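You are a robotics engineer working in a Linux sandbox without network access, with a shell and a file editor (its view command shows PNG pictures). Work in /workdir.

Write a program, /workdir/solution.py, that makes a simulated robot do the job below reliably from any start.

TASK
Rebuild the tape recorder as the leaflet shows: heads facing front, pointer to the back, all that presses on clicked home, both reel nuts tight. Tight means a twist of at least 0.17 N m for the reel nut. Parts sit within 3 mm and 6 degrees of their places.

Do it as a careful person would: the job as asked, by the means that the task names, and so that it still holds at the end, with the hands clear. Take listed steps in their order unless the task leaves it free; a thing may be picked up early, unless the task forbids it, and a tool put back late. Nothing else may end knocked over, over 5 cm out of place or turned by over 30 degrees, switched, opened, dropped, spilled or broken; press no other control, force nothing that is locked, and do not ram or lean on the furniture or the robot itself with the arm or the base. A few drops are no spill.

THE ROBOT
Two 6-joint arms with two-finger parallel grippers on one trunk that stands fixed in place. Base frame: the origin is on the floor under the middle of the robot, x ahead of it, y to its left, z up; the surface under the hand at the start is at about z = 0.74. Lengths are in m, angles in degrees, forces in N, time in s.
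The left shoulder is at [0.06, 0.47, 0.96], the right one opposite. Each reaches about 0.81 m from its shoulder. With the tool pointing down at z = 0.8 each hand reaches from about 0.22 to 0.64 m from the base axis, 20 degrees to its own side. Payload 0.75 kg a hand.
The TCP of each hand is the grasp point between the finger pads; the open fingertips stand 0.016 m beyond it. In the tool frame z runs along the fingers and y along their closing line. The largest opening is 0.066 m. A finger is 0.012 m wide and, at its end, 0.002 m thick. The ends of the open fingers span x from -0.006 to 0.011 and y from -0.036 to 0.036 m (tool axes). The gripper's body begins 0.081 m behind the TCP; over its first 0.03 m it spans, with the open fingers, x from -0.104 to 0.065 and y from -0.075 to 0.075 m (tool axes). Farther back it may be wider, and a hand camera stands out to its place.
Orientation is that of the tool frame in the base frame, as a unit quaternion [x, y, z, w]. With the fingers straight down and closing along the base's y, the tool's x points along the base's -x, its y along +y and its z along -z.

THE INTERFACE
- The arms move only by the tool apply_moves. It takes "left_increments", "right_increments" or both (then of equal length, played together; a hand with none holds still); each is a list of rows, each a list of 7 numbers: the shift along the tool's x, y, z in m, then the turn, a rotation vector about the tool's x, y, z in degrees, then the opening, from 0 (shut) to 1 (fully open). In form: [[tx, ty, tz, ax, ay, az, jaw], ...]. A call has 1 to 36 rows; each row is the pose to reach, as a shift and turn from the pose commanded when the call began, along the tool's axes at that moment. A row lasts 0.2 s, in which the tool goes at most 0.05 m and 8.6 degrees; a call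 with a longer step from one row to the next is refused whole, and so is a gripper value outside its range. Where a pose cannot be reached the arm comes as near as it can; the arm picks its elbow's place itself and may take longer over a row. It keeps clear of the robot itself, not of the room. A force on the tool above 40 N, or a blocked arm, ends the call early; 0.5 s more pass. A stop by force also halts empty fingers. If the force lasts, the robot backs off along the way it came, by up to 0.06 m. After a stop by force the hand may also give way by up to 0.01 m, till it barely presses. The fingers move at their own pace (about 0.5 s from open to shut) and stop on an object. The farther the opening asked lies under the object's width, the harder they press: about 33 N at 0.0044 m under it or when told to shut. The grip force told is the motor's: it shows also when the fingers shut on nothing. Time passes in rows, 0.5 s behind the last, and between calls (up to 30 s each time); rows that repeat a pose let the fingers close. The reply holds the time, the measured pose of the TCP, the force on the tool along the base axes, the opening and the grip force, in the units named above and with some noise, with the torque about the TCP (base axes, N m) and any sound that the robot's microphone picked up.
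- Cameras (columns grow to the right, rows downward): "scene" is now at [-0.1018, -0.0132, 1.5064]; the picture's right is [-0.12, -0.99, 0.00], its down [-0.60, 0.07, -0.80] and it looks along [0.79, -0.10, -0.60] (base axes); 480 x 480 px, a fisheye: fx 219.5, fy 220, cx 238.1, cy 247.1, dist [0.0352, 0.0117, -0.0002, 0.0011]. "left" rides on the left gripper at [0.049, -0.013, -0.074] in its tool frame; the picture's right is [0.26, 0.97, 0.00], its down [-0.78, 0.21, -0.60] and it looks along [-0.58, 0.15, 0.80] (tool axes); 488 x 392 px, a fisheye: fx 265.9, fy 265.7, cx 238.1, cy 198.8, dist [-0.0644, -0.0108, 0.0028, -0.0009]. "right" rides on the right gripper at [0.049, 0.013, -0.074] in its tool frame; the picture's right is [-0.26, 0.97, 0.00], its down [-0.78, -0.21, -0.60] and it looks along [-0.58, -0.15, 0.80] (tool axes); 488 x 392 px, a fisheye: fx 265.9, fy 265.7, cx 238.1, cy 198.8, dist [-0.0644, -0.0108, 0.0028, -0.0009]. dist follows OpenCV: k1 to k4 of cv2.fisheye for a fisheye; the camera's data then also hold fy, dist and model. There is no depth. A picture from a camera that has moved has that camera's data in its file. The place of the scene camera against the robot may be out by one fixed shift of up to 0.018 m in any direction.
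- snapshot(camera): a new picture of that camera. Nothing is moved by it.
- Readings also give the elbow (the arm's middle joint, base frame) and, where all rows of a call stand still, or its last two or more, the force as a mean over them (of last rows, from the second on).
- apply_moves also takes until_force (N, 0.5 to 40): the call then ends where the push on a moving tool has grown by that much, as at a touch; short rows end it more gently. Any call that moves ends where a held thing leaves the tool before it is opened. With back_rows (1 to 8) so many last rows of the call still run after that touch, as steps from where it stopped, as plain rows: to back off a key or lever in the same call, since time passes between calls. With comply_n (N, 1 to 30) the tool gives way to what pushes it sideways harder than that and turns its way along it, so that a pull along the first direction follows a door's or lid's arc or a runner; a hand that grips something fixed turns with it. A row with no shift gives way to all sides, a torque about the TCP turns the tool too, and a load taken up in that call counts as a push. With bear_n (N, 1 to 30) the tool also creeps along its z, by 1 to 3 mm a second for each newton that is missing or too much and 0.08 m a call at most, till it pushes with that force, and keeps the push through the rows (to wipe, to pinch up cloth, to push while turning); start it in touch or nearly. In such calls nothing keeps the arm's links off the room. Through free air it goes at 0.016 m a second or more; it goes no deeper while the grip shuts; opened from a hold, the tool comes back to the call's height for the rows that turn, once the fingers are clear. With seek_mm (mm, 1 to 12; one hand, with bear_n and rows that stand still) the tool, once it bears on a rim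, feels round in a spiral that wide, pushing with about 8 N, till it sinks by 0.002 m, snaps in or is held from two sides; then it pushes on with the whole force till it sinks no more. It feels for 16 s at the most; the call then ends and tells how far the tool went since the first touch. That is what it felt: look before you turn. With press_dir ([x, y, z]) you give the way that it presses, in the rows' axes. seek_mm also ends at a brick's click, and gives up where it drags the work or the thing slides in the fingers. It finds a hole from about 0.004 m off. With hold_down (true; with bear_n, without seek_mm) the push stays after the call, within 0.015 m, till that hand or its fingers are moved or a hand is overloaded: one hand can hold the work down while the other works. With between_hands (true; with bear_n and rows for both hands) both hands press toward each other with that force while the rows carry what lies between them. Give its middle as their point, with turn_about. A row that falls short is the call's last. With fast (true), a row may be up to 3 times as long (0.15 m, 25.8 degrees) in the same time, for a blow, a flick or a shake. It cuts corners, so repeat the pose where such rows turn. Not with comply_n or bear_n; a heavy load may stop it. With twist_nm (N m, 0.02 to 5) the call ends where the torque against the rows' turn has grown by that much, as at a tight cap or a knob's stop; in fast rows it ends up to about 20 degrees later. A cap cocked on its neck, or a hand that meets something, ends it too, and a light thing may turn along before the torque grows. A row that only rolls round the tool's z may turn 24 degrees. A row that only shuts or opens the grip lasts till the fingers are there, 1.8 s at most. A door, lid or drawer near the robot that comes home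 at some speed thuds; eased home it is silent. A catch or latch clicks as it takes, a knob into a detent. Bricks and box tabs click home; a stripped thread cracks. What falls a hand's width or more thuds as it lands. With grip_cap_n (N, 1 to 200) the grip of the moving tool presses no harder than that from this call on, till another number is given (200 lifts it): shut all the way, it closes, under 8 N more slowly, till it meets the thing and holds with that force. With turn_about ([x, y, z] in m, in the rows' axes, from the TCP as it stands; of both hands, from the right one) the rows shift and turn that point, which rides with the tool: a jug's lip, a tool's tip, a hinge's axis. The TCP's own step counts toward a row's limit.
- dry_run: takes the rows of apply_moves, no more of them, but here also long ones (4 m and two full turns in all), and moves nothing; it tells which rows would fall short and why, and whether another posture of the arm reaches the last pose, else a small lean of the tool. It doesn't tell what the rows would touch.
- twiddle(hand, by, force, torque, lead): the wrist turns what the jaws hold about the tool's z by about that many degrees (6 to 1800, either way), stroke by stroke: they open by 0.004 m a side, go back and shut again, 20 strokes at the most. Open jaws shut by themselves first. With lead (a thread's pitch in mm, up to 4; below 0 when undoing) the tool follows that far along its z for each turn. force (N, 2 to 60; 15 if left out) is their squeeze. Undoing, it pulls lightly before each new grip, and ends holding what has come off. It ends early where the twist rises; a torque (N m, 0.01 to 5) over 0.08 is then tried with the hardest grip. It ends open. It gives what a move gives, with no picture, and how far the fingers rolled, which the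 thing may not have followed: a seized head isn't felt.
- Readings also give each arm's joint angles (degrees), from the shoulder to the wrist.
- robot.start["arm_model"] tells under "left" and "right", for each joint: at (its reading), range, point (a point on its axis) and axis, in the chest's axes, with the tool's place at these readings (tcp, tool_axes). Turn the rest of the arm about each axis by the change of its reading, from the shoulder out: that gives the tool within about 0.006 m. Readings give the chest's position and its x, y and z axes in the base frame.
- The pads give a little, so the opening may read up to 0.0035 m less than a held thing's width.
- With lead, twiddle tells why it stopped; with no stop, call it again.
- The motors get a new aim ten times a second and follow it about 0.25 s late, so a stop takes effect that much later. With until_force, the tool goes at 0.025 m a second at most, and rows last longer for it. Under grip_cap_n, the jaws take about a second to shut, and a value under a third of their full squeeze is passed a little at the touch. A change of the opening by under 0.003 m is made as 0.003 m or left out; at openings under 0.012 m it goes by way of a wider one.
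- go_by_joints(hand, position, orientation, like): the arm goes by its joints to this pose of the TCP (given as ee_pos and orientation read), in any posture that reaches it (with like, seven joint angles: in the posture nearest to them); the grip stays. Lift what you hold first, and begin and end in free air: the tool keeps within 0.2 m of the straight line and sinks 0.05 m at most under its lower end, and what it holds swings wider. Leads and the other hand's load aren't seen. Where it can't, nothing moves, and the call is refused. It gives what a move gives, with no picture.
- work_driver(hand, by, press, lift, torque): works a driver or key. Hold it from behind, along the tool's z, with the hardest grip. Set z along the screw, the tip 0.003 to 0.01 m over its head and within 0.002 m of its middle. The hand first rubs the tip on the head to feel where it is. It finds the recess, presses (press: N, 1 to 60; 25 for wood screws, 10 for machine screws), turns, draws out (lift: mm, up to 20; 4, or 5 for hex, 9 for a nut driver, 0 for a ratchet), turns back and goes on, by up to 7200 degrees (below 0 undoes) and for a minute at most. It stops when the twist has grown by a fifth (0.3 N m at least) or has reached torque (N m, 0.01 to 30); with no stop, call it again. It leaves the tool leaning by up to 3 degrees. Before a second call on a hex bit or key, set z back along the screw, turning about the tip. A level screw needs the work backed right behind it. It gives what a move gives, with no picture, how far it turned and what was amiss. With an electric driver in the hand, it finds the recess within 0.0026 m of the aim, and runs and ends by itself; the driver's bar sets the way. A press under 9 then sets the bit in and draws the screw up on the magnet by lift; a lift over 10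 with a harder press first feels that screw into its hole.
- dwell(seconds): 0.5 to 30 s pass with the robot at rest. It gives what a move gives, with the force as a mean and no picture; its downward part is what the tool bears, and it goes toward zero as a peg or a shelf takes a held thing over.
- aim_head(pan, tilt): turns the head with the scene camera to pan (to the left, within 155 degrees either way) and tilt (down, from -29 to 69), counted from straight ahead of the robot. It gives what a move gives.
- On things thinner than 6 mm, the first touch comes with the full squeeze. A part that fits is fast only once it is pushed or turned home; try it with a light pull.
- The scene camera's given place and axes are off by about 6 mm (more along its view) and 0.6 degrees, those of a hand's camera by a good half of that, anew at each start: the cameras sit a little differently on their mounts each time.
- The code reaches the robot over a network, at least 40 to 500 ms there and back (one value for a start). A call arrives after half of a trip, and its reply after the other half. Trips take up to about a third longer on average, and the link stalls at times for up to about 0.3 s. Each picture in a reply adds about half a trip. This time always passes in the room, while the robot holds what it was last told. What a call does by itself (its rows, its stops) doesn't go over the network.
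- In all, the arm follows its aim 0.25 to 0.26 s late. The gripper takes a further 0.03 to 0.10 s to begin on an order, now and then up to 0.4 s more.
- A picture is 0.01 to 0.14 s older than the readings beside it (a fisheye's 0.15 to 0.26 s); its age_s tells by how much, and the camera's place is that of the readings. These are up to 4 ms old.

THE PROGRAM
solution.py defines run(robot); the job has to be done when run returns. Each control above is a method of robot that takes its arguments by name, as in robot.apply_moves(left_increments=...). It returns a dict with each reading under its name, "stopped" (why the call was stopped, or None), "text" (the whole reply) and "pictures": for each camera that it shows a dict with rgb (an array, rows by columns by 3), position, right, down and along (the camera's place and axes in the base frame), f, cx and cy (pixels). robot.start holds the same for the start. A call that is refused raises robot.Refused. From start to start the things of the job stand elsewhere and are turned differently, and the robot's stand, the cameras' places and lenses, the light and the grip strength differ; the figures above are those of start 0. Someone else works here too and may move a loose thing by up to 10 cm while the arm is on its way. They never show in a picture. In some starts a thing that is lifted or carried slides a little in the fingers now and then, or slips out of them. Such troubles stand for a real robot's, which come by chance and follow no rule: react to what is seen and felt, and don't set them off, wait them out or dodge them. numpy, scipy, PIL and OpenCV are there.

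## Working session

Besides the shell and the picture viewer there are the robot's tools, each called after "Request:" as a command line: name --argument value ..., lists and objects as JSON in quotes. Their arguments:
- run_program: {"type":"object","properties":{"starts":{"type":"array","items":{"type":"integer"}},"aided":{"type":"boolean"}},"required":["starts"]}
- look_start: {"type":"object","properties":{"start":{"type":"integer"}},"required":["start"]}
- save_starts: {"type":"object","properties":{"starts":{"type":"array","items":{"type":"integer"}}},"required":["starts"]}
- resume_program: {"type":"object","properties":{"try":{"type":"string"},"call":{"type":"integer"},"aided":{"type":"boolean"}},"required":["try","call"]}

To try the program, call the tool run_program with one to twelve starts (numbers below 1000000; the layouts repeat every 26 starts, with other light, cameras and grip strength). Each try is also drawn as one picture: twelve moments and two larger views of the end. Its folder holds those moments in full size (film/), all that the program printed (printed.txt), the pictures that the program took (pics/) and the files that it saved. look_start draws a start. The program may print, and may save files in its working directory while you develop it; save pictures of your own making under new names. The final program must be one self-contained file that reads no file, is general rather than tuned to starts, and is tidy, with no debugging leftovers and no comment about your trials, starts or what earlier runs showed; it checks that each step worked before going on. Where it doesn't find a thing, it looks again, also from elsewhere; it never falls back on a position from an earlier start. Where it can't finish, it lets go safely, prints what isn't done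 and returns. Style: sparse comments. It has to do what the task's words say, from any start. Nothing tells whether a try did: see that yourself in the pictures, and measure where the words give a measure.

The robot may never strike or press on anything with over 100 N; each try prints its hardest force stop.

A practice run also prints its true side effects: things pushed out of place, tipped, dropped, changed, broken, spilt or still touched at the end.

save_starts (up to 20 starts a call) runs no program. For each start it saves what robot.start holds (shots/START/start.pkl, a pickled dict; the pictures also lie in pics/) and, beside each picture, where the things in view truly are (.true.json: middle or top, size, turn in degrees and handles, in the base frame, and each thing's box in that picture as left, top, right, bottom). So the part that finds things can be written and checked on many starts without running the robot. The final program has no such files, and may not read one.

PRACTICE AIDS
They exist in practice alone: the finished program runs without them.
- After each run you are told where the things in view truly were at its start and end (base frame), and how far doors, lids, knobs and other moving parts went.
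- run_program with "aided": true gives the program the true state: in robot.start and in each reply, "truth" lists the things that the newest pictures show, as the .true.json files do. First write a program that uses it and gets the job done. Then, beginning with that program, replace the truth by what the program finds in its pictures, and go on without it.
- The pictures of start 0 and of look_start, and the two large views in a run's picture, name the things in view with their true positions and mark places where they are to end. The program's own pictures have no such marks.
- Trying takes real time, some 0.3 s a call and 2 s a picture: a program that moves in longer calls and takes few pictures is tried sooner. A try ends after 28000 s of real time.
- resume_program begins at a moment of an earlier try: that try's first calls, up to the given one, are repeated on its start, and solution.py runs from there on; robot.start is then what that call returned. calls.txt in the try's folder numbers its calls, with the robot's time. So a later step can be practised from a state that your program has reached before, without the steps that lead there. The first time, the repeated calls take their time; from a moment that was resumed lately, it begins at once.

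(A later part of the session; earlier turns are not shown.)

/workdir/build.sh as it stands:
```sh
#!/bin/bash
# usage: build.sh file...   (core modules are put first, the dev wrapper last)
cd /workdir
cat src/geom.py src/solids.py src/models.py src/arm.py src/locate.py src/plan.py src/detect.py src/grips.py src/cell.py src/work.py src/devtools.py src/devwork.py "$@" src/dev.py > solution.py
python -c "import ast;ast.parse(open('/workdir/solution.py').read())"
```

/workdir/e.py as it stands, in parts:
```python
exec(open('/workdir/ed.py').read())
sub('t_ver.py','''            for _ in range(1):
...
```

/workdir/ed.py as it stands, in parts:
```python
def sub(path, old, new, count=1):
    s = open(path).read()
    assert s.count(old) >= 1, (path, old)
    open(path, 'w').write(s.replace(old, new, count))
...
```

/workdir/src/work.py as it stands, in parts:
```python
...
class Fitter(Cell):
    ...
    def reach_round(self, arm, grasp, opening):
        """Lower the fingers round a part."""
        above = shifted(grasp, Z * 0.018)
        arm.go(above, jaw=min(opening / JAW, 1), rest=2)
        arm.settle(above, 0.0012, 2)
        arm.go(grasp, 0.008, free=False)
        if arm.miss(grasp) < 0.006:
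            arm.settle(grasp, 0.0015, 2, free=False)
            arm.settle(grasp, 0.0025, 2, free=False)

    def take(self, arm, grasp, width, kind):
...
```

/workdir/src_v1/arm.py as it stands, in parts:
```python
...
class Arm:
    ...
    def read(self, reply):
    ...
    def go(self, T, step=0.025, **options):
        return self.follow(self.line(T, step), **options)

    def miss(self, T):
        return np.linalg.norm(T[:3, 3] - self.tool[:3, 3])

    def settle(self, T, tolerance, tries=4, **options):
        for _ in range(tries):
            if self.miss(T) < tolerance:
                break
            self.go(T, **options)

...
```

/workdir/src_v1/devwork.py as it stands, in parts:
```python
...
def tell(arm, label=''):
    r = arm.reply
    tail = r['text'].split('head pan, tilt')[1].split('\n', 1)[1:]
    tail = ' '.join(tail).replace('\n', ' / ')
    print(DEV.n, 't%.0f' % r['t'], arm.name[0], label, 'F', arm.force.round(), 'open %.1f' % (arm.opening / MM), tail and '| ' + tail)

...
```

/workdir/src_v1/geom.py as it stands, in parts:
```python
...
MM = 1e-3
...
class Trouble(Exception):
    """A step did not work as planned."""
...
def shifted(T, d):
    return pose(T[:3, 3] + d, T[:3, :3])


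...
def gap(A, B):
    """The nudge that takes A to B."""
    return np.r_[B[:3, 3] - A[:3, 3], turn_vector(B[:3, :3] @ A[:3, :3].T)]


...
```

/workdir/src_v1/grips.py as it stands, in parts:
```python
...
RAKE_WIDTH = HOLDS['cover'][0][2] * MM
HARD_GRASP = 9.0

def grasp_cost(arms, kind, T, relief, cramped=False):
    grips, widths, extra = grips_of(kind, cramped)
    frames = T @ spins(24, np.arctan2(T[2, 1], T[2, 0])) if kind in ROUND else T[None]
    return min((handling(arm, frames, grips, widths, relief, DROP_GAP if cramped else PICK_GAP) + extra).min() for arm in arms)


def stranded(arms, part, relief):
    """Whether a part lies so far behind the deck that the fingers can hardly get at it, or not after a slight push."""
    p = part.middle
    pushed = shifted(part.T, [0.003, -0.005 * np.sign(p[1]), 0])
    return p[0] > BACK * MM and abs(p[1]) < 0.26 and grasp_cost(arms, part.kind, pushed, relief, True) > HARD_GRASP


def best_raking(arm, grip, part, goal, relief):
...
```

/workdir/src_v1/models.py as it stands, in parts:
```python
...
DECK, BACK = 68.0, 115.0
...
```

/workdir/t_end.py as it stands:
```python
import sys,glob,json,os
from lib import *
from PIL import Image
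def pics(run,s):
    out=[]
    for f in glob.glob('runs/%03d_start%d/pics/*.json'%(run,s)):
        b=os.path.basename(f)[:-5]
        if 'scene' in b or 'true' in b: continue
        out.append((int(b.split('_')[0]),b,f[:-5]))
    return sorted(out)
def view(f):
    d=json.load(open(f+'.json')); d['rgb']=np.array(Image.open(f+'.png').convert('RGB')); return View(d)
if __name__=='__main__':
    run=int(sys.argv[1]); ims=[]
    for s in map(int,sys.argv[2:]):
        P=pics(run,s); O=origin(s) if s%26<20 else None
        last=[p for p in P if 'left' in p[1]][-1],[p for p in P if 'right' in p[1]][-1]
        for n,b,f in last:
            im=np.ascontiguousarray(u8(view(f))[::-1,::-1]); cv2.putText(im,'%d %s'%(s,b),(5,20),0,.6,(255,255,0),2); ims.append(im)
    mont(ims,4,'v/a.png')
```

```bash
cd /workdir && cat src/arm.py src/plan.py
```

```text
# ---------------------------------------------------------------- arms

UPPER_ARM, ELBOW_KINK, FOREARM, HAND = np.hypot(0.3, 0.06), np.arctan2(0.06, 0.3), 0.3, 0.1997
STIFFNESS = np.array([60, 170, 230, 25, 50, 20.0])
JOINT_LOW = np.array([-170, -95, 23, -168, 14, -170]) * DEG
JOINT_HIGH = np.array([170, 68.5, 160, 168, 120, 170]) * DEG


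def about_z(a):
    return np.array([[np.cos(a), -np.sin(a), 0], [np.sin(a), np.cos(a), 0], [0, 0, 1]])


def about_y(a):
    return np.array([[np.cos(a), 0, np.sin(a)], [0, 1, 0], [-np.sin(a), 0, np.cos(a)]])


def slopes_of(function, x):
    """How the pose function(x) is nudged by each entry of x."""
    T = function(x)
    return np.stack([gap(T, function(x + 1e-5 * e)) for e in np.eye(len(x))], 1) * 1e5


class Arm:
    """One arm: its readings, its calibration against the bench and the slack of its joints."""

    def __init__(self, robot, name, bench):
        self.robot, self.name, self.side = robot, name, 1 if name == 'left' else -1
        self.shoulder = np.array(robot.start['arm_model'][name]['point'][1]) + robot.start['chest position']
        self.base = inv(bench)
        # Six joint offsets, then a nudge of the whole arm about its shoulder.
        self.errors = np.zeros(12)
        self.doubt = np.diag(np.r_[np.array([1.5, 1.5, 1.5, 4, 4, 4]) * DEG, np.array([20, 20, 8]) * MM,
                                   np.array([0.3, 0.3, 1.5]) * DEG] ** 2)
        self.drift = np.zeros(6)
        self.jaw, self.width, self.clicked, self.parked = 1.0, 0.0, False, False
        self.read(robot.start)
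        self.forget_aim(0.4)
        self.told_mount = inv(self.chain(self.q)) @ View(robot.start['pictures'][name]).T
        self.mount = self.told_mount.copy()

    def chain(self, q, links=False):
        """The tool in the base frame, as the motors tell it."""
        swing = about_z(-self.side * q[0])
        elbow = self.shoulder + swing @ about_y(q[1] + ELBOW_KINK)[:, 2] * UPPER_ARM
        fore = swing @ about_y(q[1] + q[2])
        wrist = elbow + fore[:, 2] * FOREARM
        R = fore @ about_z(-self.side * q[3]) @ about_y(q[4]) @ about_z(-self.side * q[5])
        return (elbow, wrist) if links else pose(wrist + R[:, 2] * HAND, R)

    def stand(self, errors):
        return self.base @ nudged(pose(self.shoulder), errors[6:]) @ pose(-self.shoulder)

    def place(self, q, errors=None):
        """The tool on the bench at joint readings q."""
        errors = self.errors if errors is None else errors
        return self.stand(errors) @ self.chain(q + errors[:6])

    @property
    def tool(self):
        return nudged(self.place(self.q), self.drift)

    @property
    def gaze(self):
        """The way from the camera to the fingertips, in the tool's axes."""
        return unit(PAD - self.mount[:3, 3])

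    def joints(self, tools):
        """Joint readings that put the tool at these poses; nan where they are out of reach."""
        return wrap(self.unchain(inv(self.stand(self.errors)) @ np.asarray(tools)) - self.errors[:6])

    def unchain(self, T):
        R = T[..., :3, :3]
        d = T[..., :3, 3] - R[..., 2] * HAND - self.shoulder
        heading, flat = np.arctan2(d[..., 1], d[..., 0]), np.hypot(d[..., 0], d[..., 1])
        c = ((d * d).sum(-1) - UPPER_ARM ** 2 - FOREARM ** 2) / (2 * UPPER_ARM * FOREARM)
        bend = np.arccos(np.where(np.abs(c) < 1, c, np.nan))
        lift = np.arctan2(flat, d[..., 2]) - np.arctan2(FOREARM * np.sin(bend), UPPER_ARM + FOREARM * np.cos(bend))
        ch, sh, cp, sp = np.cos(heading), np.sin(heading), np.cos(lift + bend), np.sin(lift + bend)
        M = np.stack([np.stack([ch * cp, sh * cp, -sp], -1), np.stack([-sh, ch, 0 * ch], -1),
                      np.stack([ch * sp, sh * sp, cp], -1)], -2) @ R
        return np.stack([-self.side * heading, lift - ELBOW_KINK, bend + ELBOW_KINK,
                      -self.side * np.arctan2(M[..., 1, 2], M[..., 0, 2]), np.arccos(np.clip(M[..., 2, 2], -1, 1)),
                      -self.side * np.arctan2(M[..., 2, 1], -M[..., 2, 0])], -1)

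    def reaches(self, tools, beyond=0.0):
        q = self.joints(tools)
        return ((q > JOINT_LOW - beyond * np.array([0.4, 1, 1, 0.6, 0.8, 0.4])) & (q < JOINT_HIGH + beyond * 0.15)).all(-1)

    def match(self, q, T):
        """Sharpen the rounded joint readings q with the finer tool reading T."""
        J = slopes_of(self.chain, q) * np.repeat([1 / 0.05 / MM, 1 / 0.04 / DEG], 3)[:, None]
        miss = gap(self.chain(q), T) * np.repeat([1 / 0.05 / MM, 1 / 0.04 / DEG], 3)
        return q + np.linalg.solve(J.T @ J + np.eye(6) / (0.3 * DEG) ** 2, J.T @ miss)

    def read(self, reply):
        n = self.name
        T = pose(reply[n + '_ee_pos'], Rotation.from_quat(reply[n + '_orientation']).as_matrix())
        self.q = self.match(np.array(reply[n + '_joint angles'])[[0, 1, 3, 4, 5, 6]] * DEG, T)
        self.opening, self.reply = reply[n + '_opening'], reply
        self.force = self.base[:3, :3] @ reply.get(n + '_mean force', reply[n + '_wrist_force'])  #D
        self.torque = self.base[:3, :3] @ reply[n + '_torque']  #D
        self.listen(reply)

    def listen(self, reply):
        heard = str(reply.get('heard'))
        self.clicked = 'pop' not in heard and (self.clicked or 'snap' in heard)

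    def sag(self, q):
        """What the command must add to joint angles q to hold the arm's weight."""
        out = about_z(-self.side * q[0])[:, 0]
        upper, fore, hand = np.diff([self.shoulder, *self.chain(q, True), self.chain(q)[:3, 3]], axis=0) @ out
        return np.array([0, -3.1 * (upper + fore + 0.45 * hand), -1.75 * (fore + 0.45 * hand), 0, -0.8 * hand, 0]) * DEG

    def command(self, q, lead=0, push=np.zeros(3)):
        """The pose to command so that the joints slide to q the way of `lead` and the tool pushes with a force."""
        sag = self.sag(q)
        slack = np.array([0.25, 0.2 - 0.35 * sag[1] / DEG, 0.4, 0.12, 0.08, 0.28]) * DEG
        give = slopes_of(self.chain, q)[:3].T @ (push @ self.base[:3, :3]) / STIFFNESS if push.any() else 0
        return self.chain(q + sag + lead * slack + give)

    def forget_aim(self, doubt=0.5):
        """The commanded pose isn't told: guess it from the pose."""
        self.aim, self.aim_doubt = self.command(self.q), np.full(6, (doubt * DEG) ** 2)

    def send(self, aims, jaws, **options):
        """Command these tool poses (base frame); steps that are too long are divided."""
        path, last = [], self.aim
        for T, jaw in zip(aims, jaws):
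            d = gap(last, T)
            n = int(max(np.linalg.norm(d[:3]) / 0.047, np.linalg.norm(d[3:]) / (8.2 * DEG))) + 1
            path += [(nudged(last, d * (i + 1) / n), jaw) for i in range(n)]
            last = T
        for i in range(0, len(path), 36):
            steps = [(inv(self.aim) @ T, jaw) for T, jaw in path[i:i + 36]]
            rows = [[*S[:3, 3], *(turn_vector(S[:3, :3]) / DEG), jaw] for S, jaw in steps]
            try:
                self.read(self.robot.apply_moves(**{self.name + '_increments': np.round(rows, 6).tolist()}, **options))
            except self.robot.Refused as refusal:
                raise Trouble('a move was refused (%s)' % refusal)
            self.aim, self.jaw = path[i:i + 36][-1]
            cut = self.reply['stopped'] or 'out of reach' in self.reply['text']
            if cut:
                self.forget_aim()
            if self.opening < 0.7 * self.width:
                self.width = 0.0
                raise Slip('the part slipped out of the fingers')
            if cut:
                return False
        return True

    def grip(self, opening, **options):
        if opening:
            self.width = 0.0
        self.send([self.aim], [min(opening / JAW, 1.0)], **options)

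    def follow(self, path, jaw=None, rest=1, free=True, push=np.zeros(3), **options):
        """Go through these joint readings, leading each joint by its slack."""
        if np.isnan(path).any():
            raise Trouble('the %s hand cannot reach its goal' % self.name)
        aims, mark, lead = [], self.q.copy(), np.zeros(6)
        for q in path:
            moves = np.abs(q - mark) > 0.08 * DEG
            lead, mark = np.where(moves, np.sign(q - mark), lead), np.where(moves, q, mark)
            aims.append(self.command(q, lead, push))
        aims += aims[-1:] * rest
        before = self.q
        done = self.send(aims, [self.jaw if jaw is None else jaw] * len(aims), **options)
        if done and free:
            miss = path[-1] - self.q
            self.aim_doubt += (0.03 * DEG + 0.004 * np.abs(self.q - before).max()) ** 2
            gain = np.where((lead != 0) | (np.abs(miss) > 0.3 * DEG), self.aim_doubt / (self.aim_doubt + (0.18 * DEG) ** 2), 0)
            self.aim_doubt = self.aim_doubt * (1 - gain) + (gain * np.maximum(np.abs(miss) - 0.35 * DEG, 0) / 2) ** 2
            self.aim = nudged(self.aim, -slopes_of(self.chain, self.q) @ (gain * miss))
        return done

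    def line(self, T, step=0.025):
        """Joint readings along the straight way to T, slowing down toward its end."""
        start = self.tool
        d = gap(start, T)
        n = int(max(np.linalg.norm(d[:3]) / step, np.linalg.norm(d[3:]) / (7 * DEG))) + 1
        parts = np.arange(1, n + 1) / n
        if np.linalg.norm(d[:3]) / n > 0.008:
            parts = np.r_[parts[:-1], 1 - 0.3 / n, 1]
        return self.through([nudged(start, d * p) for p in parts])

    def through(self, tools):
        """Joint readings for tool poses near the place of the last picture."""
        return self.joints([nudged(T, -self.drift) for T in tools])

    def go(self, T, step=0.025, **options):
        return self.follow(self.line(T, step), **options)

    def miss(self, T):
        return np.linalg.norm(T[:3, 3] - self.tool[:3, 3])

    def settle(self, T, tolerance, tries=4, **options):
        for _ in range(tries):
            if self.miss(T) < tolerance:
                break
            self.go(T, **options)

    def picture(self):
        reply = self.robot.snapshot(camera=self.name)
        self.listen(reply)
        view = View(reply['pictures'][self.name])
        self.q = self.match(self.q, view.T @ inv(self.told_mount))
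        return self.placed(view)

    def placed(self, view):
        view.T = self.tool @ self.mount
        view.riders = [(solids, inv(self.mount) @ T) for solids, T in fingers(self.opening)]
        return view

    def find_mount(self, view):
        """The camera sits a little differently each time: find its place from the fingers' outline."""
        view.T = self.mount
        for reach, widths in ((30, (18, 12)), (20, (10, 7)), (12, (6, 4)), (6, (3, 2)), (4, (1.5, 1))):
            edges = Edges(view, fingers(self.opening), [], reach)
            d, _ = best_nudge([edges], view.T[:3, 3], spring(3, 0.25), -gap(view.T, self.told_mount), widths)
            view.T = nudged(view.T, -d)
        self.mount = view.T

    def expected(self):
        """The camera's pose by the joints, its slopes by the calibration and how sure it is."""
        def camera(errors):
            return self.place(self.q, errors) @ self.mount
        J = slopes_of(camera, self.errors)
        return camera(self.errors), J, J @ self.doubt @ J.T + np.linalg.inv(spring(0.9, 0.22))

    def learn(self, camera, gained):
        """Take in a camera pose fitted under the expected one; `gained` is the picture's share of the stiffness."""
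        guess, J, spread = self.expected()
        gain = self.doubt @ J.T @ np.linalg.inv(spread)
        self.errors = self.errors + gain @ gap(guess, camera)
        self.doubt = self.doubt - gain @ (spread - np.linalg.inv(np.linalg.inv(spread) + gained)) @ gain.T
        self.doubt += np.diag(np.r_[np.full(6, 0.01 * DEG), np.full(3, 0.05 * MM), np.zeros(3)] ** 2)
        self.drift = gap(self.place(self.q), camera @ inv(self.mount))


# ---------------------------------------------------------------- room for the hand

PAD = np.array([4.3, 0, 13.5]) * MM
DOWN = np.diag([-1.0, 1, -1])


def facing(heading, lean=0.0):
    """Tool axes: fingers down, leaning forward along the heading, the camera behind them."""
    return about_z(heading) @ about_y(-lean) @ DOWN


def hull_points(a, b, step):
    """Points on the skin between two rectangles (z, x0, x1, y0, y1), in mm."""
    points = []
    for t in np.linspace(0, 1, int(abs(a[0] - b[0]) / step) + 2):
        z, x0, x1, y0, y1 = np.array(a) + (np.array(b) - a) * t
        x, y = np.meshgrid(np.linspace(x0, x1, int((x1 - x0) / step) + 2), np.linspace(y0, y1, int((y1 - y0) / step) + 2))
        skin = np.ones(x.shape, bool)
        skin[1:-1, 1:-1] = t == 0
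        points.append(np.c_[x[skin], y[skin], np.full(skin.sum(), z)])
    return np.vstack(points) * MM


TIP_POINTS = hull_points((16, -0.6, 9.2, 0, 1.7), (0, -6.5, 12.3, 1.6, 8.8), 3.5)
SHANK_POINTS = np.vstack([hull_points((-4, -8, 13, 2, 10.6), (-38, -20.3, 19.7, 5.4, 25.7), 6),
                          hull_points((-40, -21, 28, 6, 27), (-70, -28, 28, 7, 28), 9)])
BODY_POINTS = np.vstack([hull_points((-70, 43, 65, -26, 26), (-92, 43, 65, -26, 26), 9),
                         hull_points((-75, -26, 20, -75, 75), (-102, -26, 20, -75, 75), 12),
                         hull_points((-97, -105, -30, -23, 23), (-135, -105, -30, -23, 23), 12),
                         hull_points((-135, -40, 40, -35, 35), (-230, -40, 40, -35, 35), 24)])


def both_sides(points, opening):
    points = points + [0, opening / 2, 0]
    return np.vstack([points, points * [1, -1, 1]])


class Relief:
    """The height of all that stands on the table, per millimetre, widened by three margins."""

    corner, size = np.array([-0.42, -0.64]), (800, 1280)

    def __init__(self, placed):
        z = np.full(self.size, TABLE * MM, np.float32)
        for p in sorted((apply(T, s.points) for solids, T in placed for s in solids), key=lambda p: p[:, 2].max()):
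            cells = ((p[:, :2] - self.corner) / MM).round().astype(np.int32)[:, ::-1]
            cv2.fillConvexPoly(z, cv2.convexHull(np.ascontiguousarray(cells)), float(p[:, 2].max()))
        self.maps = [cv2.dilate(z, cv2.getStructuringElement(cv2.MORPH_ELLIPSE, (k, k))) for k in (3, 9)]
        self.maps.append(cv2.dilate(z, np.ones((25, 25), np.uint8)))

    def height(self, points, margin):
        i = np.clip(((points[..., :2] - self.corner) / MM + 0.5).astype(int), 0, np.array(self.size) - 1)
        return self.maps[margin][i[..., 0], i[..., 1]]

    def room(self, tools, points, margin):
        """For each tool pose, the least height of these tool points over the relief."""
        if tools.ndim == 3 and len(tools) > 200:
            return np.concatenate([self.room(half, points, margin) for half in np.array_split(tools, 2)])
        p = points @ np.swapaxes(tools[..., :3, :3], -1, -2) + tools[..., None, :3, 3]
        return (p[..., 2] - self.height(p, margin)).min(-1)


def posture_cost(arm, tools):
    """What it costs the arm to stand at these poses; infinite where it can't, or can't rise from them."""
    q = arm.joints(tools)
    above = tools.copy()
    above[..., 2, 3] += 0.04
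    free = np.minimum(q - JOINT_LOW, JOINT_HIGH - q) / DEG
    cost = np.clip(1 - free / [15, 16, 24, 15, 17, 12], 0, 1) ** 2 @ [1, 1.5, 2.2, 1, 1.3, 0.8] + 0.1 * q[..., 3] ** 2 + 0.03 * q[..., 5] ** 2
    return np.where((free > 0).all(-1) & arm.reaches(above, 3 * DEG), cost, np.inf)


def room_cost(relief, tools, opening):
    """What it costs to have the hand at these poses for lack of room; infinite where it would hit something."""
    tips, shanks = both_sides(TIP_POINTS, opening), both_sides(SHANK_POINTS, opening)
    cost = np.where(relief.room(tools, tips, 0) > -0.0003, 0.0, np.inf)
    for points, margin, least, ample, price in (
            (shanks, 0, 0.001, 0.001, 0), (BODY_POINTS, 0, 0.003, 0.016, 0.6), (BODY_POINTS, 1, -1, 0.008, 2.5),
            (np.vstack([tips, shanks]), 1, -1, 0, 0.6), (BODY_POINTS, 2, -1, 0.008, 0.6)):
        live = np.isfinite(cost)
        room = relief.room(tools[live], points, margin)
        cost[live] += np.where(room < least, np.inf, price * np.clip((ample - room) / 0.008, 0, 1))
    return cost


def paced(path, tools, step):
    """Joint readings at even steps along a path, easing in and out."""
    length = np.maximum(np.linalg.norm(np.diff(tools[:, :3, 3], axis=0), axis=1) / step,
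                        np.abs(np.diff(path, axis=0)).max(1) / (6.5 * DEG))
    s = np.r_[0, np.cumsum(length + 1e-6)]
    speed = np.minimum(1, 0.35 * np.minimum(np.arange(1, int(s[-1]) + 5), np.arange(int(s[-1]) + 4, 0, -1)))
    at = np.cumsum(speed) * s[-1] / speed.sum()
    return np.stack([np.interp(at, s, path[:, j]) for j in range(6)], 1)


def route(arm, goal, relief, outline, step, margin=0.014):
    """Joint readings to the goal: straight up, over all that is in the way, and straight down."""
    def rise(T):
        lift = np.clip(margin - relief.room(T, outline, 2), 0, 0.12)
        tools = np.array([shifted(T, Z * h) for h in np.linspace(0, lift, int(lift / 0.005) + 1)])
        return arm.joints(tools[:max(1, np.cumprod(arm.reaches(tools, 8 * DEG)).sum())])
    up, down = rise(arm.place(arm.q)), rise(nudged(goal, -arm.drift))
    if np.isnan(down).any():
        raise Trouble('the %s hand cannot reach its goal' % arm.name)
    up[0] = arm.q
    n = int(np.abs(down[-1] - up[-1]).max() / DEG) + 2
    cruise = np.linspace(up[-1], down[-1], n)
    way = np.cumsum(np.linalg.norm(np.diff([arm.place(q)[:3, 3] for q in [cruise[0], *cruise]], axis=0), axis=1))
    ramp, lift = 2 * np.maximum(np.abs(way - way[:, None]) - 0.02, 0), np.zeros(n)
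    for _ in range(25):
        raised = cruise - np.outer(lift, np.eye(6)[1])
        short = margin - 0.004 - relief.room(np.array([arm.place(q) for q in raised]), outline, 2)
        if short.max() < 0:
            break
        lift = (lift + np.where(short > 0, np.clip(short, 0.008, 0.03), 0) - ramp).max(1)
    path = np.vstack([up, raised, down[::-1]])
    return paced(path, np.array([arm.place(q) for q in path]), step)
```

```bash
cd /workdir && cat exp/rake.py exp/full.py; ls runs/020_start20; cat runs/020_start20/printed.txt | head -60; grep -n -i "stop" runs/020_start20/calls.txt | head -20; head -5 runs/020_start20/calls.txt
```

```text
T_LIMIT = 700


def run(robot):
    global CELL
    CELL = cell = Fitter(robot)
    cell.survey()
    print('loose', len(cell.loose))
    kinds = [p.kind for p in cell.loose if p.kind != 'cover' and stranded(cell.arms, p, cell.relief(p))]
    print('STRANDED', kinds)
    cell.fetch()
    DEV.keep(cell)
    print('AFTER', [(p.kind, p.middle / MM) for p in cell.loose if p.kind in kinds + ['cover']])
    for kind in kinds:
        part = max((p for p in cell.loose if p.kind == kind), key=lambda p: p.middle[0])
        cell.inspect(part)
        part = max((p for p in cell.loose if p.kind == kind), key=lambda p: p.middle[0])
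        seats = [s for s in STEPS if s[0] == kind][0][1]
        arm, grasp, release, width, final, slack = plan_move(cell.arms, part, seats, cell.relief(), cell.between, cell.whim(0))
        cell.pick(part, arm, grasp, width, slack)
        cell.put_aside()
        print('PICKED', kind)
    cell.clear_off()
    print('END', 't', cell.arms[0].reply['t'])


def run(robot):
    global CELL
    CELL = cell = Fitter(robot)
    cell.survey()
    print('loose', len(cell.loose))
    cell.fetch()
    for step in STEPS:
        try:
            cell.do_step(*step)
        except Lost as e:
            print('LOST', e); print('LOST', e, file=_sys.__stdout__)
            cell.recover()
    cell.clear_off()
    DEV.keep(cell)
    print('END', cell.wanted, 't', cell.arms[0].reply['t'])
calls.txt
film
film.png
pics
printed.txt
solution.py
Fitted: black head.
Fitted: red head.
Trying again: the left hand cannot reach its goal.
Fitted: blue head.
Fitted: cover.
Fitted: pinch roller.
Fitted: guide roller.
Fitted: guide roller.
Fitted: cap.
Fitted: cap.
Trying again: the cap is not where it was.
Fitted: cap.
Fitted: knob.
Trying again: the fingers did not get round the platform.
Fitted: platform.
Trying again: the fingers did not get round the platform.
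Trying again: the fingers did not get round the platform.
Trying again: the fingers did not get hold of the platform.
Trying again: the platform is not on its post.
Fitted: platform.
Fitted: red reel.
Fitted: silver reel.
Fitted: nut.
Fitted: nut.
The recorder is rebuilt.
1 4.9 s apply_moves
2 8.0 s apply_moves
3 8.1 s snapshot
4 11.2 s apply_moves
5 11.3 s snapshot
```

```bash
cd /workdir && for r in 014 015 016 017 018 019 020; do echo -n "$r: "; for d in runs/${r}_*; do s=${d##*start}; echo -n "$s(L$((s%26))) "; done; echo; done; cat src/devwork.py src/devtools.py src/dev.py; df -h /workdir | tail -1
```

```text
014: 104(L0) 106(L2) 110(L6) 115(L11) 117(L13) 121(L17) 131(L1) 133(L3) 138(L8) 142(L12) 144(L14) 149(L19) 
015: 8(L8) 
016: 160(L4) 161(L5) 162(L6) 163(L7) 165(L9) 166(L10) 167(L11) 168(L12) 170(L14) 171(L15) 172(L16) 174(L18) 
017: 187(L5) 190(L8) 192(L10) 197(L15) 213(L5) 216(L8) 218(L10) 223(L15) 
018: 234(L0) 235(L1) 236(L2) 237(L3) 239(L5) 242(L8) 243(L9) 244(L10) 247(L13) 249(L15) 251(L17) 252(L18) 
019: 260(L0) 261(L1) 264(L4) 265(L5) 269(L9) 272(L12) 
020: 20(L20) 21(L21) 22(L22) 23(L23) 24(L24) 25(L25) 290(L4) 292(L6) 293(L7) 297(L11) 298(L12) 300(L14) 

NAMES = {'black head': 'erase', 'red head': 'record', 'blue head': 'play', 'cover': 'cover', 'pinch roller': 'pinch', 'guide roller': 'guide',
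         'cap': 'cap', 'knob': 'knob', 'platform': 'platform', 'red reel': 'red tape', 'silver reel': 'silver', 'nut': 'nut'}

def start_number():
    import os
    return int(os.getcwd().split('start')[-1])

def mode():
    return start_number() // 26

def true_origin():
    import os, pickle
    if not hasattr(true_origin, 'O'):
        b = -CELL.arms[0].base[:3, :3].T @ CELL.arms[0].base[:3, 3]
        b = inv(CELL.arms[0].stand(CELL.arms[0].errors))[:3, 3] / 2 + inv(CELL.arms[1].stand(CELL.arms[1].errors))[:3, 3] / 2
        return np.array([0.4765 if b[0] < .5 else 0.5265, round(b[1] / .025) * .025, 0.7513])

def tell(arm, label=''):
    r = arm.reply
    tail = r['text'].split('head pan, tilt')[1].split('\n', 1)[1:]
    tail = ' '.join(tail).replace('\n', ' / ')
    print(DEV.n, 't%.0f' % r['t'], arm.name[0], label, 'F', arm.force.round(), 'open %.1f' % (arm.opening / MM), tail and '| ' + tail)

def tell_part(label, kind, T):
    P = POINTS[kind]
    c = apply(T, (P.min(0) + P.max(0)) / 2)
    line = '      %s %s at %s yaw %.0f tilt %.0f' % (label, kind, c / MM, np.arctan2(T[1, 0], T[0, 0]) / DEG, angle(T[:3, 2], Z) / DEG)
    things = [t for t in DEV.truth or [] if NAMES[kind] in t['name']]
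    if things:
        t = min(things, key=lambda t: np.linalg.norm(np.array(t['centre']) - true_origin() - c))
        line += ' TRUE off %s yaw %.0f tilt %.0f' % ((np.array(t['centre']) - true_origin() - c) / MM, wrap((t['yaw'] + 90) * DEG) / DEG, t['tilt'])
    print(line)

def tell_refit(hold, fits):
    R = hold.arm.tool[:3, :3]
    def local(T):
        M = pose(MIDDLES[hold.part.kind]); d = gap(hold.T @ M, T @ M); return np.r_[d[:3] @ R, d[3:] @ R] / U6
    print('      refit', ' / '.join('%.2f %s' % (s, local(T)) for s, T in fits))

def tell_stock(cell, kept, found):
    for p in cell.loose:
        if p not in kept: print('      gone', p.kind, p.middle / MM)
    for p in found: tell_part('found %.0f lead %.0f' % (p.evidence, p.lead), p.kind, p.T)

def noted_view(cell, arm, view, before, hold):
    print(DEV.n, 'look', arm.name[0], 'sup %.2f' % view.support, 'corr', gap(before, view.T) / U6)
    DEV.note('view', {'label': hold.part.kind if hold else ''}, dict(T=view.T, tool=arm.tool, mount=arm.mount, q=arm.q, opening=arm.opening, support=view.support,
             held=hold and (hold.part.kind, hold.T), parts=[(p.kind, p.T) for p in cell.loose + cell.fitted], leaflet=cell.backdrop[0][1]))


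def after_mount(cell, arm, part):
    if DEV.truth and part.kind in HEADS + ('knob',):
        arm = [a for a in cell.arms if not a.parked][0]
        cell.look(arm); tell_part('after', part.kind, part.T)
    tell(arm, 'MOUNTED %s clicked %s' % (part.kind, arm.clicked))

np.set_printoptions(precision=1, suppress=True, linewidth=220)
U6 = np.repeat([MM, DEG], 3)

def describe(T):
    z = T[:3, 2]
    return '%s hd %d lean %+d' % ((apply(T, PAD) / MM).round().astype(int), np.arctan2(-T[0, 1], T[1, 1]) / DEG, np.arccos(np.clip(-z[2], -1, 1)) / DEG * (1 if T[2, 0] < 0 else -1))


# ---- development logging wrapper ----
import pickle as _pickle, time as _time, traceback as _tb, sys as _sys


class _TimeUp(Exception): pass


class _Logged:
    def __init__(self, robot):
        self._r = robot
        self.start = robot.start
        self.Refused = robot.Refused
        self._f = open('log.pkl', 'wb')
        self.n = 0
        self.truth = robot.start.get('truth')
        self.note('start', {}, robot.start)

    def note(self, name, kw, res):
        _pickle.dump((self.n, name, kw, res), self._f)
        self._f.flush()

    def keep(self, cell):
        st = {k: v for k, v in vars(cell).items() if k not in ('arms', 'loose', 'fitted', 'backdrop', 'hold')}
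        st['arms'] = [{k: v for k, v in vars(a).items() if k != 'robot'} for a in cell.arms]
        st['parts'] = [[vars(p) for p in l] for l in (cell.loose, cell.fitted)]
        st['leaflet'] = cell.backdrop[0][1]
        _pickle.dump(st, open('keep_%d.pkl' % self.n, 'wb'))

    def back(self, path):
        st = _pickle.load(open(path, 'rb'))
        def make(cls, d):
            o = cls.__new__(cls); vars(o).update(d); return o
        arms = [make(Arm, dict(d, robot=self)) for d in st.pop('arms')]
        loose, fitted = [[make(Part, d) for d in l] for l in st.pop('parts')]
        return make(Fitter, dict(st, arms=arms, loose=loose, fitted=fitted, hold=None, backdrop=[(LEAFLET, st['leaflet'])]))

    def __getattr__(self, name):
        def call(**kw):
            try:
                res = getattr(self._r, name)(**kw)
            except self.Refused as e:
                self.note('refused ' + name, kw, str(e))
                raise
            self.n += 1
            if isinstance(res, dict) and res.get('truth'): self.truth = res['truth']
            self.note(name, kw, res)
            if res.get('t', 0) > globals().get('T_LIMIT', 3000): raise _TimeUp()
            return res
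        return call


_run = run


def run(robot):
    global DEV
    DEV = _Logged(robot)
    out, _sys.stdout = _sys.stdout, open('out.txt', 'w', buffering=1)
    t0, c0 = _time.time(), _time.process_time()
    try:
        _run(DEV)
    except Exception:
        _tb.print_exc(file=_sys.stdout)
        print(_tb.format_exc()[-600:], file=out)
    _sys.stdout = out
    import resource
    print('real %.0f cpu %.0f calls %d rss %d' % (_time.time() - t0, _time.process_time() - c0, DEV.n, resource.getrusage(resource.RUSAGE_SELF).ru_maxrss / 1024))
/dev/vda        252G   12G   70G  15% /
```

```bash
cd /workdir && for d in runs/018_*; do echo "== $d $(grep -c . $d/out.txt) $(grep '^END' $d/out.txt)"; grep -h "Trying again\|Looking\|LOST" $d/out.txt | cut -c1-110; done; cat t_ver.py | head -50
```

```text
== runs/018_start234 654 END [] t 1651.9
== runs/018_start235 657 END [] t 1522.2
== runs/018_start236 720 END [] t 1883.1
== runs/018_start237 694 END [] t 1815.1
== runs/018_start239 1139 
Trying again: the left hand cannot reach its goal.
Trying again: the part slipped out of the fingers.
Trying again: no hand can take the platform to its place.
Trying again: no hand can take the platform to its place.
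Trying again: no hand can take the platform to its place.
Trying again: no hand can take the platform to its place.
Trying again: no hand can take the platform to its place.
Trying again: no hand can take the platform to its place.
Trying again: no hand can take the platform to its place.
Trying again: no hand can take the platform to its place.
Trying again: no hand can take the platform to its place.
Trying again: no hand can take the platform to its place.
Trying again: no hand can take the platform to its place.
Trying again: no hand can take the platform to its place.
== runs/018_start242 746 END [] t 1761.0
== runs/018_start243 667 END [] t 1586.4
== runs/018_start244 732 END [] t 1704.5
== runs/018_start247 671 END [] t 1820.5
== runs/018_start249 666 END [] t 1586.1
== runs/018_start251 866 END [] t 2418.3
Trying again: the guide roller is not where it was.
Trying again: the guide roller is not where it was.
== runs/018_start252 643 END [] t 1581.7
Trying again: the fingers did not get hold of the nut.
"""python t_ver.py RUN start:x:y ...  -> measured end poses + crops v/ver_K.png"""
import sys
from t_end import *
from multiprocessing import Pool
SEATS=[(k,T) for k,seats,_,_ in STEPS for T in seats]
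SEATS=[(k,shifted(T,-Z*THREAD) if k=='nut' else T) for k,T in SEATS]
def told(name):
    s=1 if 'left' in name else -1
    u,_,vt=np.linalg.svd(np.c_[[.26*s,.97,0],[-.78,.21*s,-.6],[-.58,.15*s,.8]])
    return pose([.049,-.013*s,-.074],u@vt)
def one(a):
    run,arg=a; s,x,y=arg.split(':'); s=int(s); O=np.array([float(x),float(y),.7513])
    P=pics(run,s); cams=[json.load(open(f+'.json')) for n,b,f in P]; cache={}
    def located(i):
        if i not in cache:
            v=view(P[i][2]); v.T=shifted(v.T,-O); g=v.T.copy(); cache[i]=None
            late=i/len(P)>.76
            marks=[(LANDMARKS[k],T) for k,T in SEATS if k in LANDMARKS and late]
            v.riders=[(s,inv(told(P[i][1]))@T) for s,T in fingers(.034 if late else .066)]
            best=.36
            for d in [None]+([(0,0,0),(4,0,0),(-4,0,0),(0,4,0),(0,-4,0),(0,0,4),(0,0,-4)] if late else []):
                v.T=g.copy()
                if d is None: rough_camera(v)
                else: v.T=nudged(g,np.r_[0,0,0,np.array(d)*DEG])
                _,sup=fit_camera(v,g,np.linalg.inv(spring(12,4)),marks,[],30)
                if sup>best: best,keep=sup,v.T.copy()
                if sup>.6: break
            if best>.36: v.T=keep; cache[i]=v
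        return cache[i]
    def near(p,lo,hi):
        out=[]
        for i,c in enumerate(cams):
            d=p+O-c['position']
            if lo<=i/len(P)<=hi and np.linalg.norm(d)<.24 and angle(d,np.array(c['along']))<42*DEG: out.append(i)
        return out[::-1]
    ims=[];lines=[]
    for j,(k,T) in enumerate(SEATS):
        if k not in HEADS+('cap','knob','nut','guide roller','pinch roller'): continue
        p=apply(T,MIDDLES[k]); best=None
        others=[(BENCH,np.eye(4))]+[(BULKS[a],B) for a,B in SEATS if B is not T and (k not in HEADS or a in HEADS)]
        for i in near(p,0,.5 if k in HEADS else 1)[:40 if k in HEADS else 3 if k=='nut' else 25]:
            v=located(i)
            if v is None: continue
            F,share=track(v,k,T,spring(1.2,(1.5,1.5,.02 if k in ROUND and k!='knob' else 3)),others)
            if best is None or share>best[0]: best=share,F,v,i
            if share>.62: break
        if best is None: lines.append('%s none'%k); ims.append(np.zeros((150,150,3),np.uint8)); continue
        share,F,v,i=best; d=gap(T,F)/U6
        lines.append('%s %.2f dz%.1f xy%.1f r%.0f'%(k[:5],share,d[2],np.hypot(*d[:2]),np.linalg.norm(d[3:])))
        im=crop(v,p,.026,150,gamma=.8)[0].copy(); cv2.putText(im,'%d %s %d'%(s,k[:5],P[i][0]),(2,12),0,.4,(0,255,0),1); ims.append(im)
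```

```bash
cd /workdir && cat t_20.py; echo ------; cat t_21.py; echo ------; cat t_case.py; ls cases | head -40; cat ed.py
```

```text
from t_reach import *
cell=D.back(keeps('018_start235')[0]); cell.blind_spots=[]
for a in cell.arms: a.base=pose([0,.1,0])@a.base
cell.between+=.1
print(cell.backdrop[0][1][:3,3]/MM, inv(cell.arms[0].stand(cell.arms[0].errors))[:3,3])
part=[p for p in cell.loose if p.kind=='platform'][0]
cell.loose=[p for p in cell.loose if p.middle[0]<.1 or p is part]
for xy in ((167.5,-86),(165.5,-65),(170,-120),(170,-150),(180,-173)):
    part.put(pose(np.array([*xy,TABLE])*MM)); relief=cell.relief(part)
    pushed=shifted(part.T,[.003,.005,0])
    print(xy,'cost',grasp_cost(cell.arms,'platform',part.T,relief),grasp_cost(cell.arms,'platform',part.T,relief,True),grasp_cost(cell.arms,'platform',pushed,relief,True))
    try: arm,grasp,rel,w,final,slack=plan_move(cell.arms,part,STEPS[8][1],cell.relief(),cell.between,cell.whim(0))
    except Trouble as e: print(e); continue
    print('  q',arm.joints(grasp)/DEG,'body',[relief.room(grasp,BODY_POINTS,m)/MM for m in range(3)],'shank',[relief.room(grasp,both_sides(SHANK_POINTS,w+slack),m)/MM for m in range(3)])
    P=apply(grasp,BODY_POINTS); k=(P[:,2]-relief.height(P,1)).argmin(); print('  ',BODY_POINTS[k]/MM,P[k]/MM)
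    q=arm.joints(grasp); e,w=[apply(arm.stand(arm.errors),p) for p in arm.chain(q+arm.errors[:6],True)]; print('  elbow',e/MM,'wrist',w/MM)
------
from t_reach import *
import os
seen=set()
for d in sorted(glob.glob('runs/01[4-9]_start*'),reverse=True):
    s=int(d.split('start')[1]); K=keeps(d[5:])
    if s%26 in seen or not K or d[5:8]=='019': continue
    try: cell=D.back(K[0])
    except Exception as e: continue
    if len(cell.loose)<15: continue
    seen.add(s%26)
    for part in cell.loose:
        p=part.middle
        if p[0]>.1 and abs(p[1])<.27 and part.kind not in REELS:
            relief=cell.relief(part); sg=np.sign(p[1])
            c=[grasp_cost(cell.arms,part.kind,shifted(part.T,np.array([x,-y*sg,0])*MM),relief,True) for x,y in ((0,0),(3,5),(-3,5),(3,-3),(0,10))]
            print(s%26,d[5:],part.kind,(p/MM).round(),'tilt %.0f'%(part.tilt/DEG),np.array(c),flush=True)
print(sorted(seen))
------
import sys,glob,time
from lib import *
from multiprocessing import Pool
def view_of(rec):
    n,pic,info=rec; v=View(pic); v.T=info['T'].copy(); v.n=n; v.info=info
    v.riders=[(s,inv(info['mount'])@T) for s,T in fingers(info['opening'])]
    return v
def setup(g,sel):
    vs=[view_of(r) for r in g['views'][sel]]
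    parts=vs[0].info['parts']
    fitted=[(k,T) for k,T in parts if T[2,3]>.068 and T[2,2]>.99]
    loose=[(k,T) for k,T in parts if T[2,3]<.068 and np.linalg.norm(apply(T,MIDDLES[k])-g['c'])>.015]
    sights=[Sight(v,[(LEAFLET,vs[0].info['leaflet'])]+[(BULKS[k],T) for k,T in fitted]) for v in vs]
    for s in sights:
        for k,T in loose: s.explain(k,T)
    wanted=Counter(k for k,seats,_,_ in STEPS for _ in seats)-Counter(k for k,T in fitted)
    return sights,sorted(wanted)
def line(o,g):
    w,T,k=o; P=POINTS[k]; c=apply(T,(P.min(0)+P.max(0))/2)
    return '%s %.0f t%.0f z%.0f h%.0f'%(k,w,angle(T[:3,2],Z)/DEG,c[2]/MM,np.arctan2(T[1,2],T[0,2])/DEG if abs(T[2,2])<.97 else np.arctan2(T[1,0],T[0,0])/DEG)
def one(job):
    f,sel=job
    g=pickle.load(open(f,'rb')); t0=time.time()
    sights,kinds=setup(g,sel); p=g['c']+[.001,-.001,0]
    opts=examine(best_sights(sights,p),p,kinds)
    t=g['truth']; head='%s%s %s %s t%.0f y%.0f:'%(f[6:-4],[sel.start,sel.stop],g['kind'],(g['c']/MM).round().astype(int),t['tilt'],t['yaw'])
    if not opts: return 'BAD '+head+' nothing'
    part=Part(opts); P=POINTS[part.kind]; c=apply(part.T,(P.min(0)+P.max(0))/2)
    dt=part.tilt/DEG-t['tilt']
    if part.kind in SYMMETRIC: dt=min(abs(dt),abs(180-part.tilt/DEG-t['tilt']))
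    ok=part.kind==g['kind'] and abs(dt)<12 and np.linalg.norm(c-g['c'])<.003 and part.evidence>PLAUSIBLE
    return ('ok  ' if ok and part.lead>200 else 'weak' if ok else 'BAD ')+head+' lead %.0f err %s | '%(part.lead,((c-g['c'])/MM).round(1))+' | '.join(line(o,g) for o in opts[:NOPT])+' %.0fs'%(time.time()-t0)
NOPT=4
if __name__=='__main__':
    jobs=[]
    for f in sorted(glob.glob('cases/*.pkl')):
        g=pickle.load(open(f,'rb'))
        hard=g['truth']['tilt']>5 or g['c'][2]<0 or outward(g['c'])[1]>-.012
        if sys.argv[1]=='all' or (sys.argv[1]=='hard' and hard) or any(a in f for a in sys.argv[1:]):
            jobs+=[(f,slice(i,i+2)) for i in range(0,min(len(g['views']),6)-1,2)]
    with Pool(2) as P:
        for r in P.imap(one,jobs): print(r,flush=True)
14_104_111.pkl
14_104_139.pkl
14_104_165.pkl
14_104_196.pkl
14_104_224.pkl
14_104_247.pkl
14_104_275.pkl
14_104_327.pkl
14_104_349.pkl
14_104_371.pkl
14_104_38.pkl
14_104_396.pkl
14_104_418.pkl
14_104_443.pkl
14_104_473.pkl
14_104_499.pkl
14_104_527.pkl
14_104_59.pkl
14_104_665.pkl
14_104_87.pkl
14_106_127.pkl
14_106_151.pkl
14_106_179.pkl
14_106_210.pkl
14_106_235.pkl
14_106_267.pkl
14_106_277.pkl
14_106_303.pkl
14_106_330.pkl
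14_106_361.pkl
14_106_38.pkl
14_106_383.pkl
14_106_404.pkl
14_106_431.pkl
14_106_457.pkl
14_106_483.pkl
14_106_512.pkl
14_106_540.pkl
14_106_65.pkl
14_106_715.pkl
def sub(path, old, new, count=1):
    s = open(path).read()
    assert s.count(old) >= 1, (path, old)
    open(path, 'w').write(s.replace(old, new, count))
def between(path, a, b, new):
    s = open(path).read()
    i = s.index(a); j = s.index(b, i) if b else len(s)
    open(path, 'w').write(s[:i] + new + s[j:])
```

```bash
cd /workdir && timeout 500 python -u t_21.py 2>&1 | tail -40; timeout 60 python -u t_20.py 2>&1 | tail -30
```

```text
Traceback (most recent call last):
  File "/workdir/t_21.py", line 1, in <module>
    from t_reach import *
  File "/workdir/t_reach.py", line 4, in <module>
    D=G['_Logged'].__new__(G['_Logged']); D._r=R(); G['DEV']=D; D.truth=None
      ~^^^^^^^^^^^
KeyError: '_Logged'
Traceback (most recent call last):
  File "/workdir/t_20.py", line 1, in <module>
    from t_reach import *
  File "/workdir/t_reach.py", line 4, in <module>
    D=G['_Logged'].__new__(G['_Logged']); D._r=R(); G['DEV']=D; D.truth=None
      ~^^^^^^^^^^^
KeyError: '_Logged'
```

```bash
cd /workdir && cat t_reach.py | head -20 && ./build.sh exp/full.py && timeout 500 python -u t_21.py 2>&1 | tail -40; timeout 60 python -u t_20.py 2>&1 | tail -30
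```

```text
import sys,glob
G={}; exec(open('/workdir/solution.py').read(),G); globals().update(G)
class R: pass
D=G['_Logged'].__new__(G['_Logged']); D._r=R(); G['DEV']=D; D.truth=None
np.set_printoptions(precision=1,suppress=True,linewidth=200)
def keeps(d): return sorted(glob.glob('runs/%s/keep_*.pkl'%d),key=lambda f:int(f.split('_')[-1][:-4]))
CASES={5:('016_start161','platform',(165.5,-65,1),52.2),8:('014_start138','cap',(171.2,-55.7,-6),14.7),10:('016_start166','pinch roller',(151,-131,1),26),15:('016_start171','knob',(167,101,-2),22)}
if __name__=='__main__':
  for lay,(d,kind,p,w) in CASES.items():
    cell=D.back(keeps(d)[0]); p=np.array(p)*MM
    cell.loose=[q for q in cell.loose if np.linalg.norm(q.middle-p)>.02]
    print('LAYOUT',lay,kind,'leaflet',cell.backdrop[0][1][:3,3]/MM,np.arctan2(*cell.backdrop[0][1][1::-1,0])/DEG)
    relief=cell.relief()
    for arm in cell.arms:
        par=np.array([(h,lean,roll) for h in range(-180,180,5) for lean in range(-50,52,2) for roll in range(-30,31,6)])
        Rs=np.array([facing(h*DEG,l*DEG)@turn(X*r*DEG) for h,l,r in par])
        tools=np.tile(np.eye(4),(len(Rs),1,1)); tools[:,:3,:3]=Rs; tools[:,:3,3]=p+Z*.002-Rs@PAD
        q=arm.joints(tools); ok=((q>JOINT_LOW-np.array([0,0,6,0,0,0])*DEG)&(q<JOINT_HIGH+np.array([0,2,0,0,0,0])*DEG)).all(1)
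        if not ok.any(): print(' ',arm.name,'none'); continue
        o=w*MM+.007; t=tools[ok]
18 018_start252 platform [105. 201.   6.] tilt 0 [0.1 0.1 0.1 0.1 0.1]
18 018_start252 cap [ 139. -175.    5.] tilt 0 [1.  1.2 1.  1.1 1.2]
17 018_start251 cap [ 171. -232.   -7.] tilt 0 [0.9 1.  0.9 0.9 1. ]
15 018_start249 platform [ 126. -197.    6.] tilt 0 [0.2 0.3 0.3 0.2 0.3]
15 018_start249 knob [168. 101.  -3.] tilt 0 [inf inf inf inf inf]
15 018_start249 guide roller [ 160. -259.   -5.] tilt 0 [0.3 0.3 0.3 0.3 0.3]
13 018_start247 pinch roller [ 168. -204.   -5.] tilt 0 [5.9 inf 5.7 5.3 7.8]
10 018_start244 platform [108. 207.   6.] tilt 0 [0.3 0.4 0.4 0.4 0.4]
10 018_start244 pinch roller [ 150. -132.    1.] tilt 33 [inf inf inf inf inf]
9 018_start243 knob [165. 150.  -3.] tilt 0 [3.7 7.8 4.  3.1 4.8]
9 018_start243 guide roller [ 133. -174.    7.] tilt 0 [2.  3.  2.5 2.  2.9]
8 018_start242 platform [ 131. -213.    6.] tilt 0 [1.  1.1 1.  1.  1.1]
8 018_start242 cap [170. -57.  -7.] tilt 180 [inf inf inf inf inf]
5 018_start239 platform [165. -65.   2.] tilt 10 [inf inf inf inf inf]
3 018_start237 platform [ 157. -205.    2.] tilt 13 [1.3 1.6 1.3 1.4 1.5]
2 018_start236 platform [126. 213.   6.] tilt 0 [0.6 0.6 0.6 0.6 0.6]
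2 018_start236 platform [ 180. -173.   -5.] tilt 0 [4.3 5.6 6.  4.  inf]
1 018_start235 guide roller [ 131. -189.    7.] tilt 0 [0.2 0.3 0.3 0.2 0.3]
0 018_start234 platform [126. 202.   6.] tilt 0 [0.  0.1 0.  0.  0.1]
16 016_start172 platform [174. 217.  -5.] tilt 0 [0.3 0.4 0.3 0.3 0.4]
16 016_start172 pinch roller [ 169. -254.   -5.] tilt 0 [0.7 0.8 0.7 0.8 0.8]
12 016_start168 cap [ 132. -226.    5.] tilt 0 [0.5 0.5 0.5 0.5 0.5]
11 016_start167 pinch roller [ 169. -215.   -5.] tilt 0 [5.7 inf 5.7 4.2 6.4]
7 016_start163 platform [124. 209.   6.] tilt 0 [0.6 0.6 0.5 0.6 0.6]
7 016_start163 cap [ 131. -204.    5.] tilt 0 [0.9 1.  0.8 0.9 0.9]
[0, 1, 2, 3, 4, 5, 6, 7, 8, 9, 10, 11, 12, 13, 14, 15, 16, 17, 18, 19]
[235.   10.  -11.6] [ 0.5 -0.1  0.7]
(167.5, -86) cost inf 5.661583270542777 inf
   plan platform cost 8.2 right SEAT w 52 [171 -86  -4] hd 180 lean -14 -> [ 49 -66  77] hd -30 lean -14 cramped
  q [  26.1   63.6   43.6   -7.5   57.1 -151.8] body [np.float64(6.251745137607373), np.float64(-26.175193474130747), np.float64(-28.948254671657764)] shank [np.float64(21.12609421563502), np.float64(1.1008163272545612), np.float64(-12.482204409222645)]
   [-94.3 -23.  -97. ] [ 47.1 -63.   77. ]
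  elbow [-145.9 -213.   287.9] wrist [111.5 -86.  200.6]
(165.5, -65) cost inf inf 7.199775028050695
no hand can take the platform to its place
(170, -120) cost 1.1030189650106523 1.1030189650106523 1.527294009303391
   plan platform cost 1.2 right SEAT w 52 [ 170 -120   -5] hd 180 lean -10 -> [ 52 -68  76] hd -15 lean -10 
  q [  22.4   63.8   42.4   -4.    62.1 -157.1] body [np.float64(16.741507193365535), np.float64(16.741507193365535), np.float64(9.793944689342359)] shank [np.float64(21.5982629448889), np.float64(21.5982629448889), np.float64(-2.559564267726966)]
   [-105.  -23.  -97.] [ 43.2 -97.   84.7]
  elbow [-137.7 -230.4  286.8] wrist [ 128.7 -120.   204.1]
(170, -150) cost 0.6616723342125539 0.6616723342125539 0.791852163322975
   plan platform cost 0.8 right SEAT w 52 [ 170 -150   -5] hd 180 lean -10 -> [ 52 -68  76] hd -15 lean -10 
  q [  19.6   60.3   49.4   -3.7   58.4 -159.8] body [np.float64(16.741507193365535), np.float64(16.741507193365535), np.float64(9.793944689342359)] shank [np.float64(21.5982629448889), np.float64(21.5982629448889), np.float64(-2.559564267726966)]
   [-105.  -23.  -97.] [  43.2 -127.    84.7]
  elbow [-137.4 -245.5  304.4] wrist [ 128.7 -150.   204.1]
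(180, -173) cost 0.3762836716036285 0.3762836716036285 0.45664029594339495
   plan platform cost 0.6 right SEAT w 52 [ 180 -173   -5] hd 14 lean +14 -> [ 52 -68  76] hd 29 lean +14 
  q [16.1 58.  54.5 -0.2 50.   0.3] body [np.float64(59.8444904574142), np.float64(26.707639822746152), np.float64(9.320974949542926)] shank [np.float64(21.15197612014527), np.float64(21.15197612014527), np.float64(-19.312537634226626)]
   [ 20.  75. -93.] [ 119.3 -111.6   93.7]
  elbow [-135.8 -263.7  315.9] wrist [ 130.7 -186.2  201.9]
```

```bash
cd /workdir && python - <<'E'
exec(open('/workdir/ed.py').read())
sub('src/grips.py','''    pushed = shifted(part.T, [0.003, -0.005 * np.sign(p[1]), 0])
    return p[0] > BACK * MM and abs(p[1]) < 0.26 and grasp_cost(arms, part.kind, pushed, relief, True) > HARD_GRASP
''','''    pushed = shifted(part.T, [0.003, -0.005 * np.sign(p[1]), 0])
    return p[0] > BACK * MM and abs(p[1]) < 0.26 and any(
        grasp_cost(arms, part.kind, T, relief, True) > limit for T, limit in ((part.T, HARD_GRASP), (pushed, 2 * HARD_GRASP)))
''')
sub('src/grips.py','HARD_GRASP = 9.0','HARD_GRASP = 4.5')
sub('src/work.py','''        arm.settle(above, 0.0012, 2)
        arm.go(grasp, 0.008, free=False)
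''','''        arm.settle(above, 0.0012, 2)
        tell(arm, 'above %s' % (gap(above, arm.tool)[:3] / MM))  #D
        if arm.miss(above) > 0.006:
            raise Trouble('the %s hand is held up on its way down' % arm.name)
        arm.go(grasp, 0.008, free=False)
''')
E
grep -n HARD_GRASP src/*.py; ./build.sh exp/full.py
```

```text
src/grips.py:182:HARD_GRASP = 4.5
src/grips.py:196:        grasp_cost(arms, part.kind, T, relief, True) > limit for T, limit in ((part.T, HARD_GRASP), (pushed, 2 * HARD_GRASP)))
```

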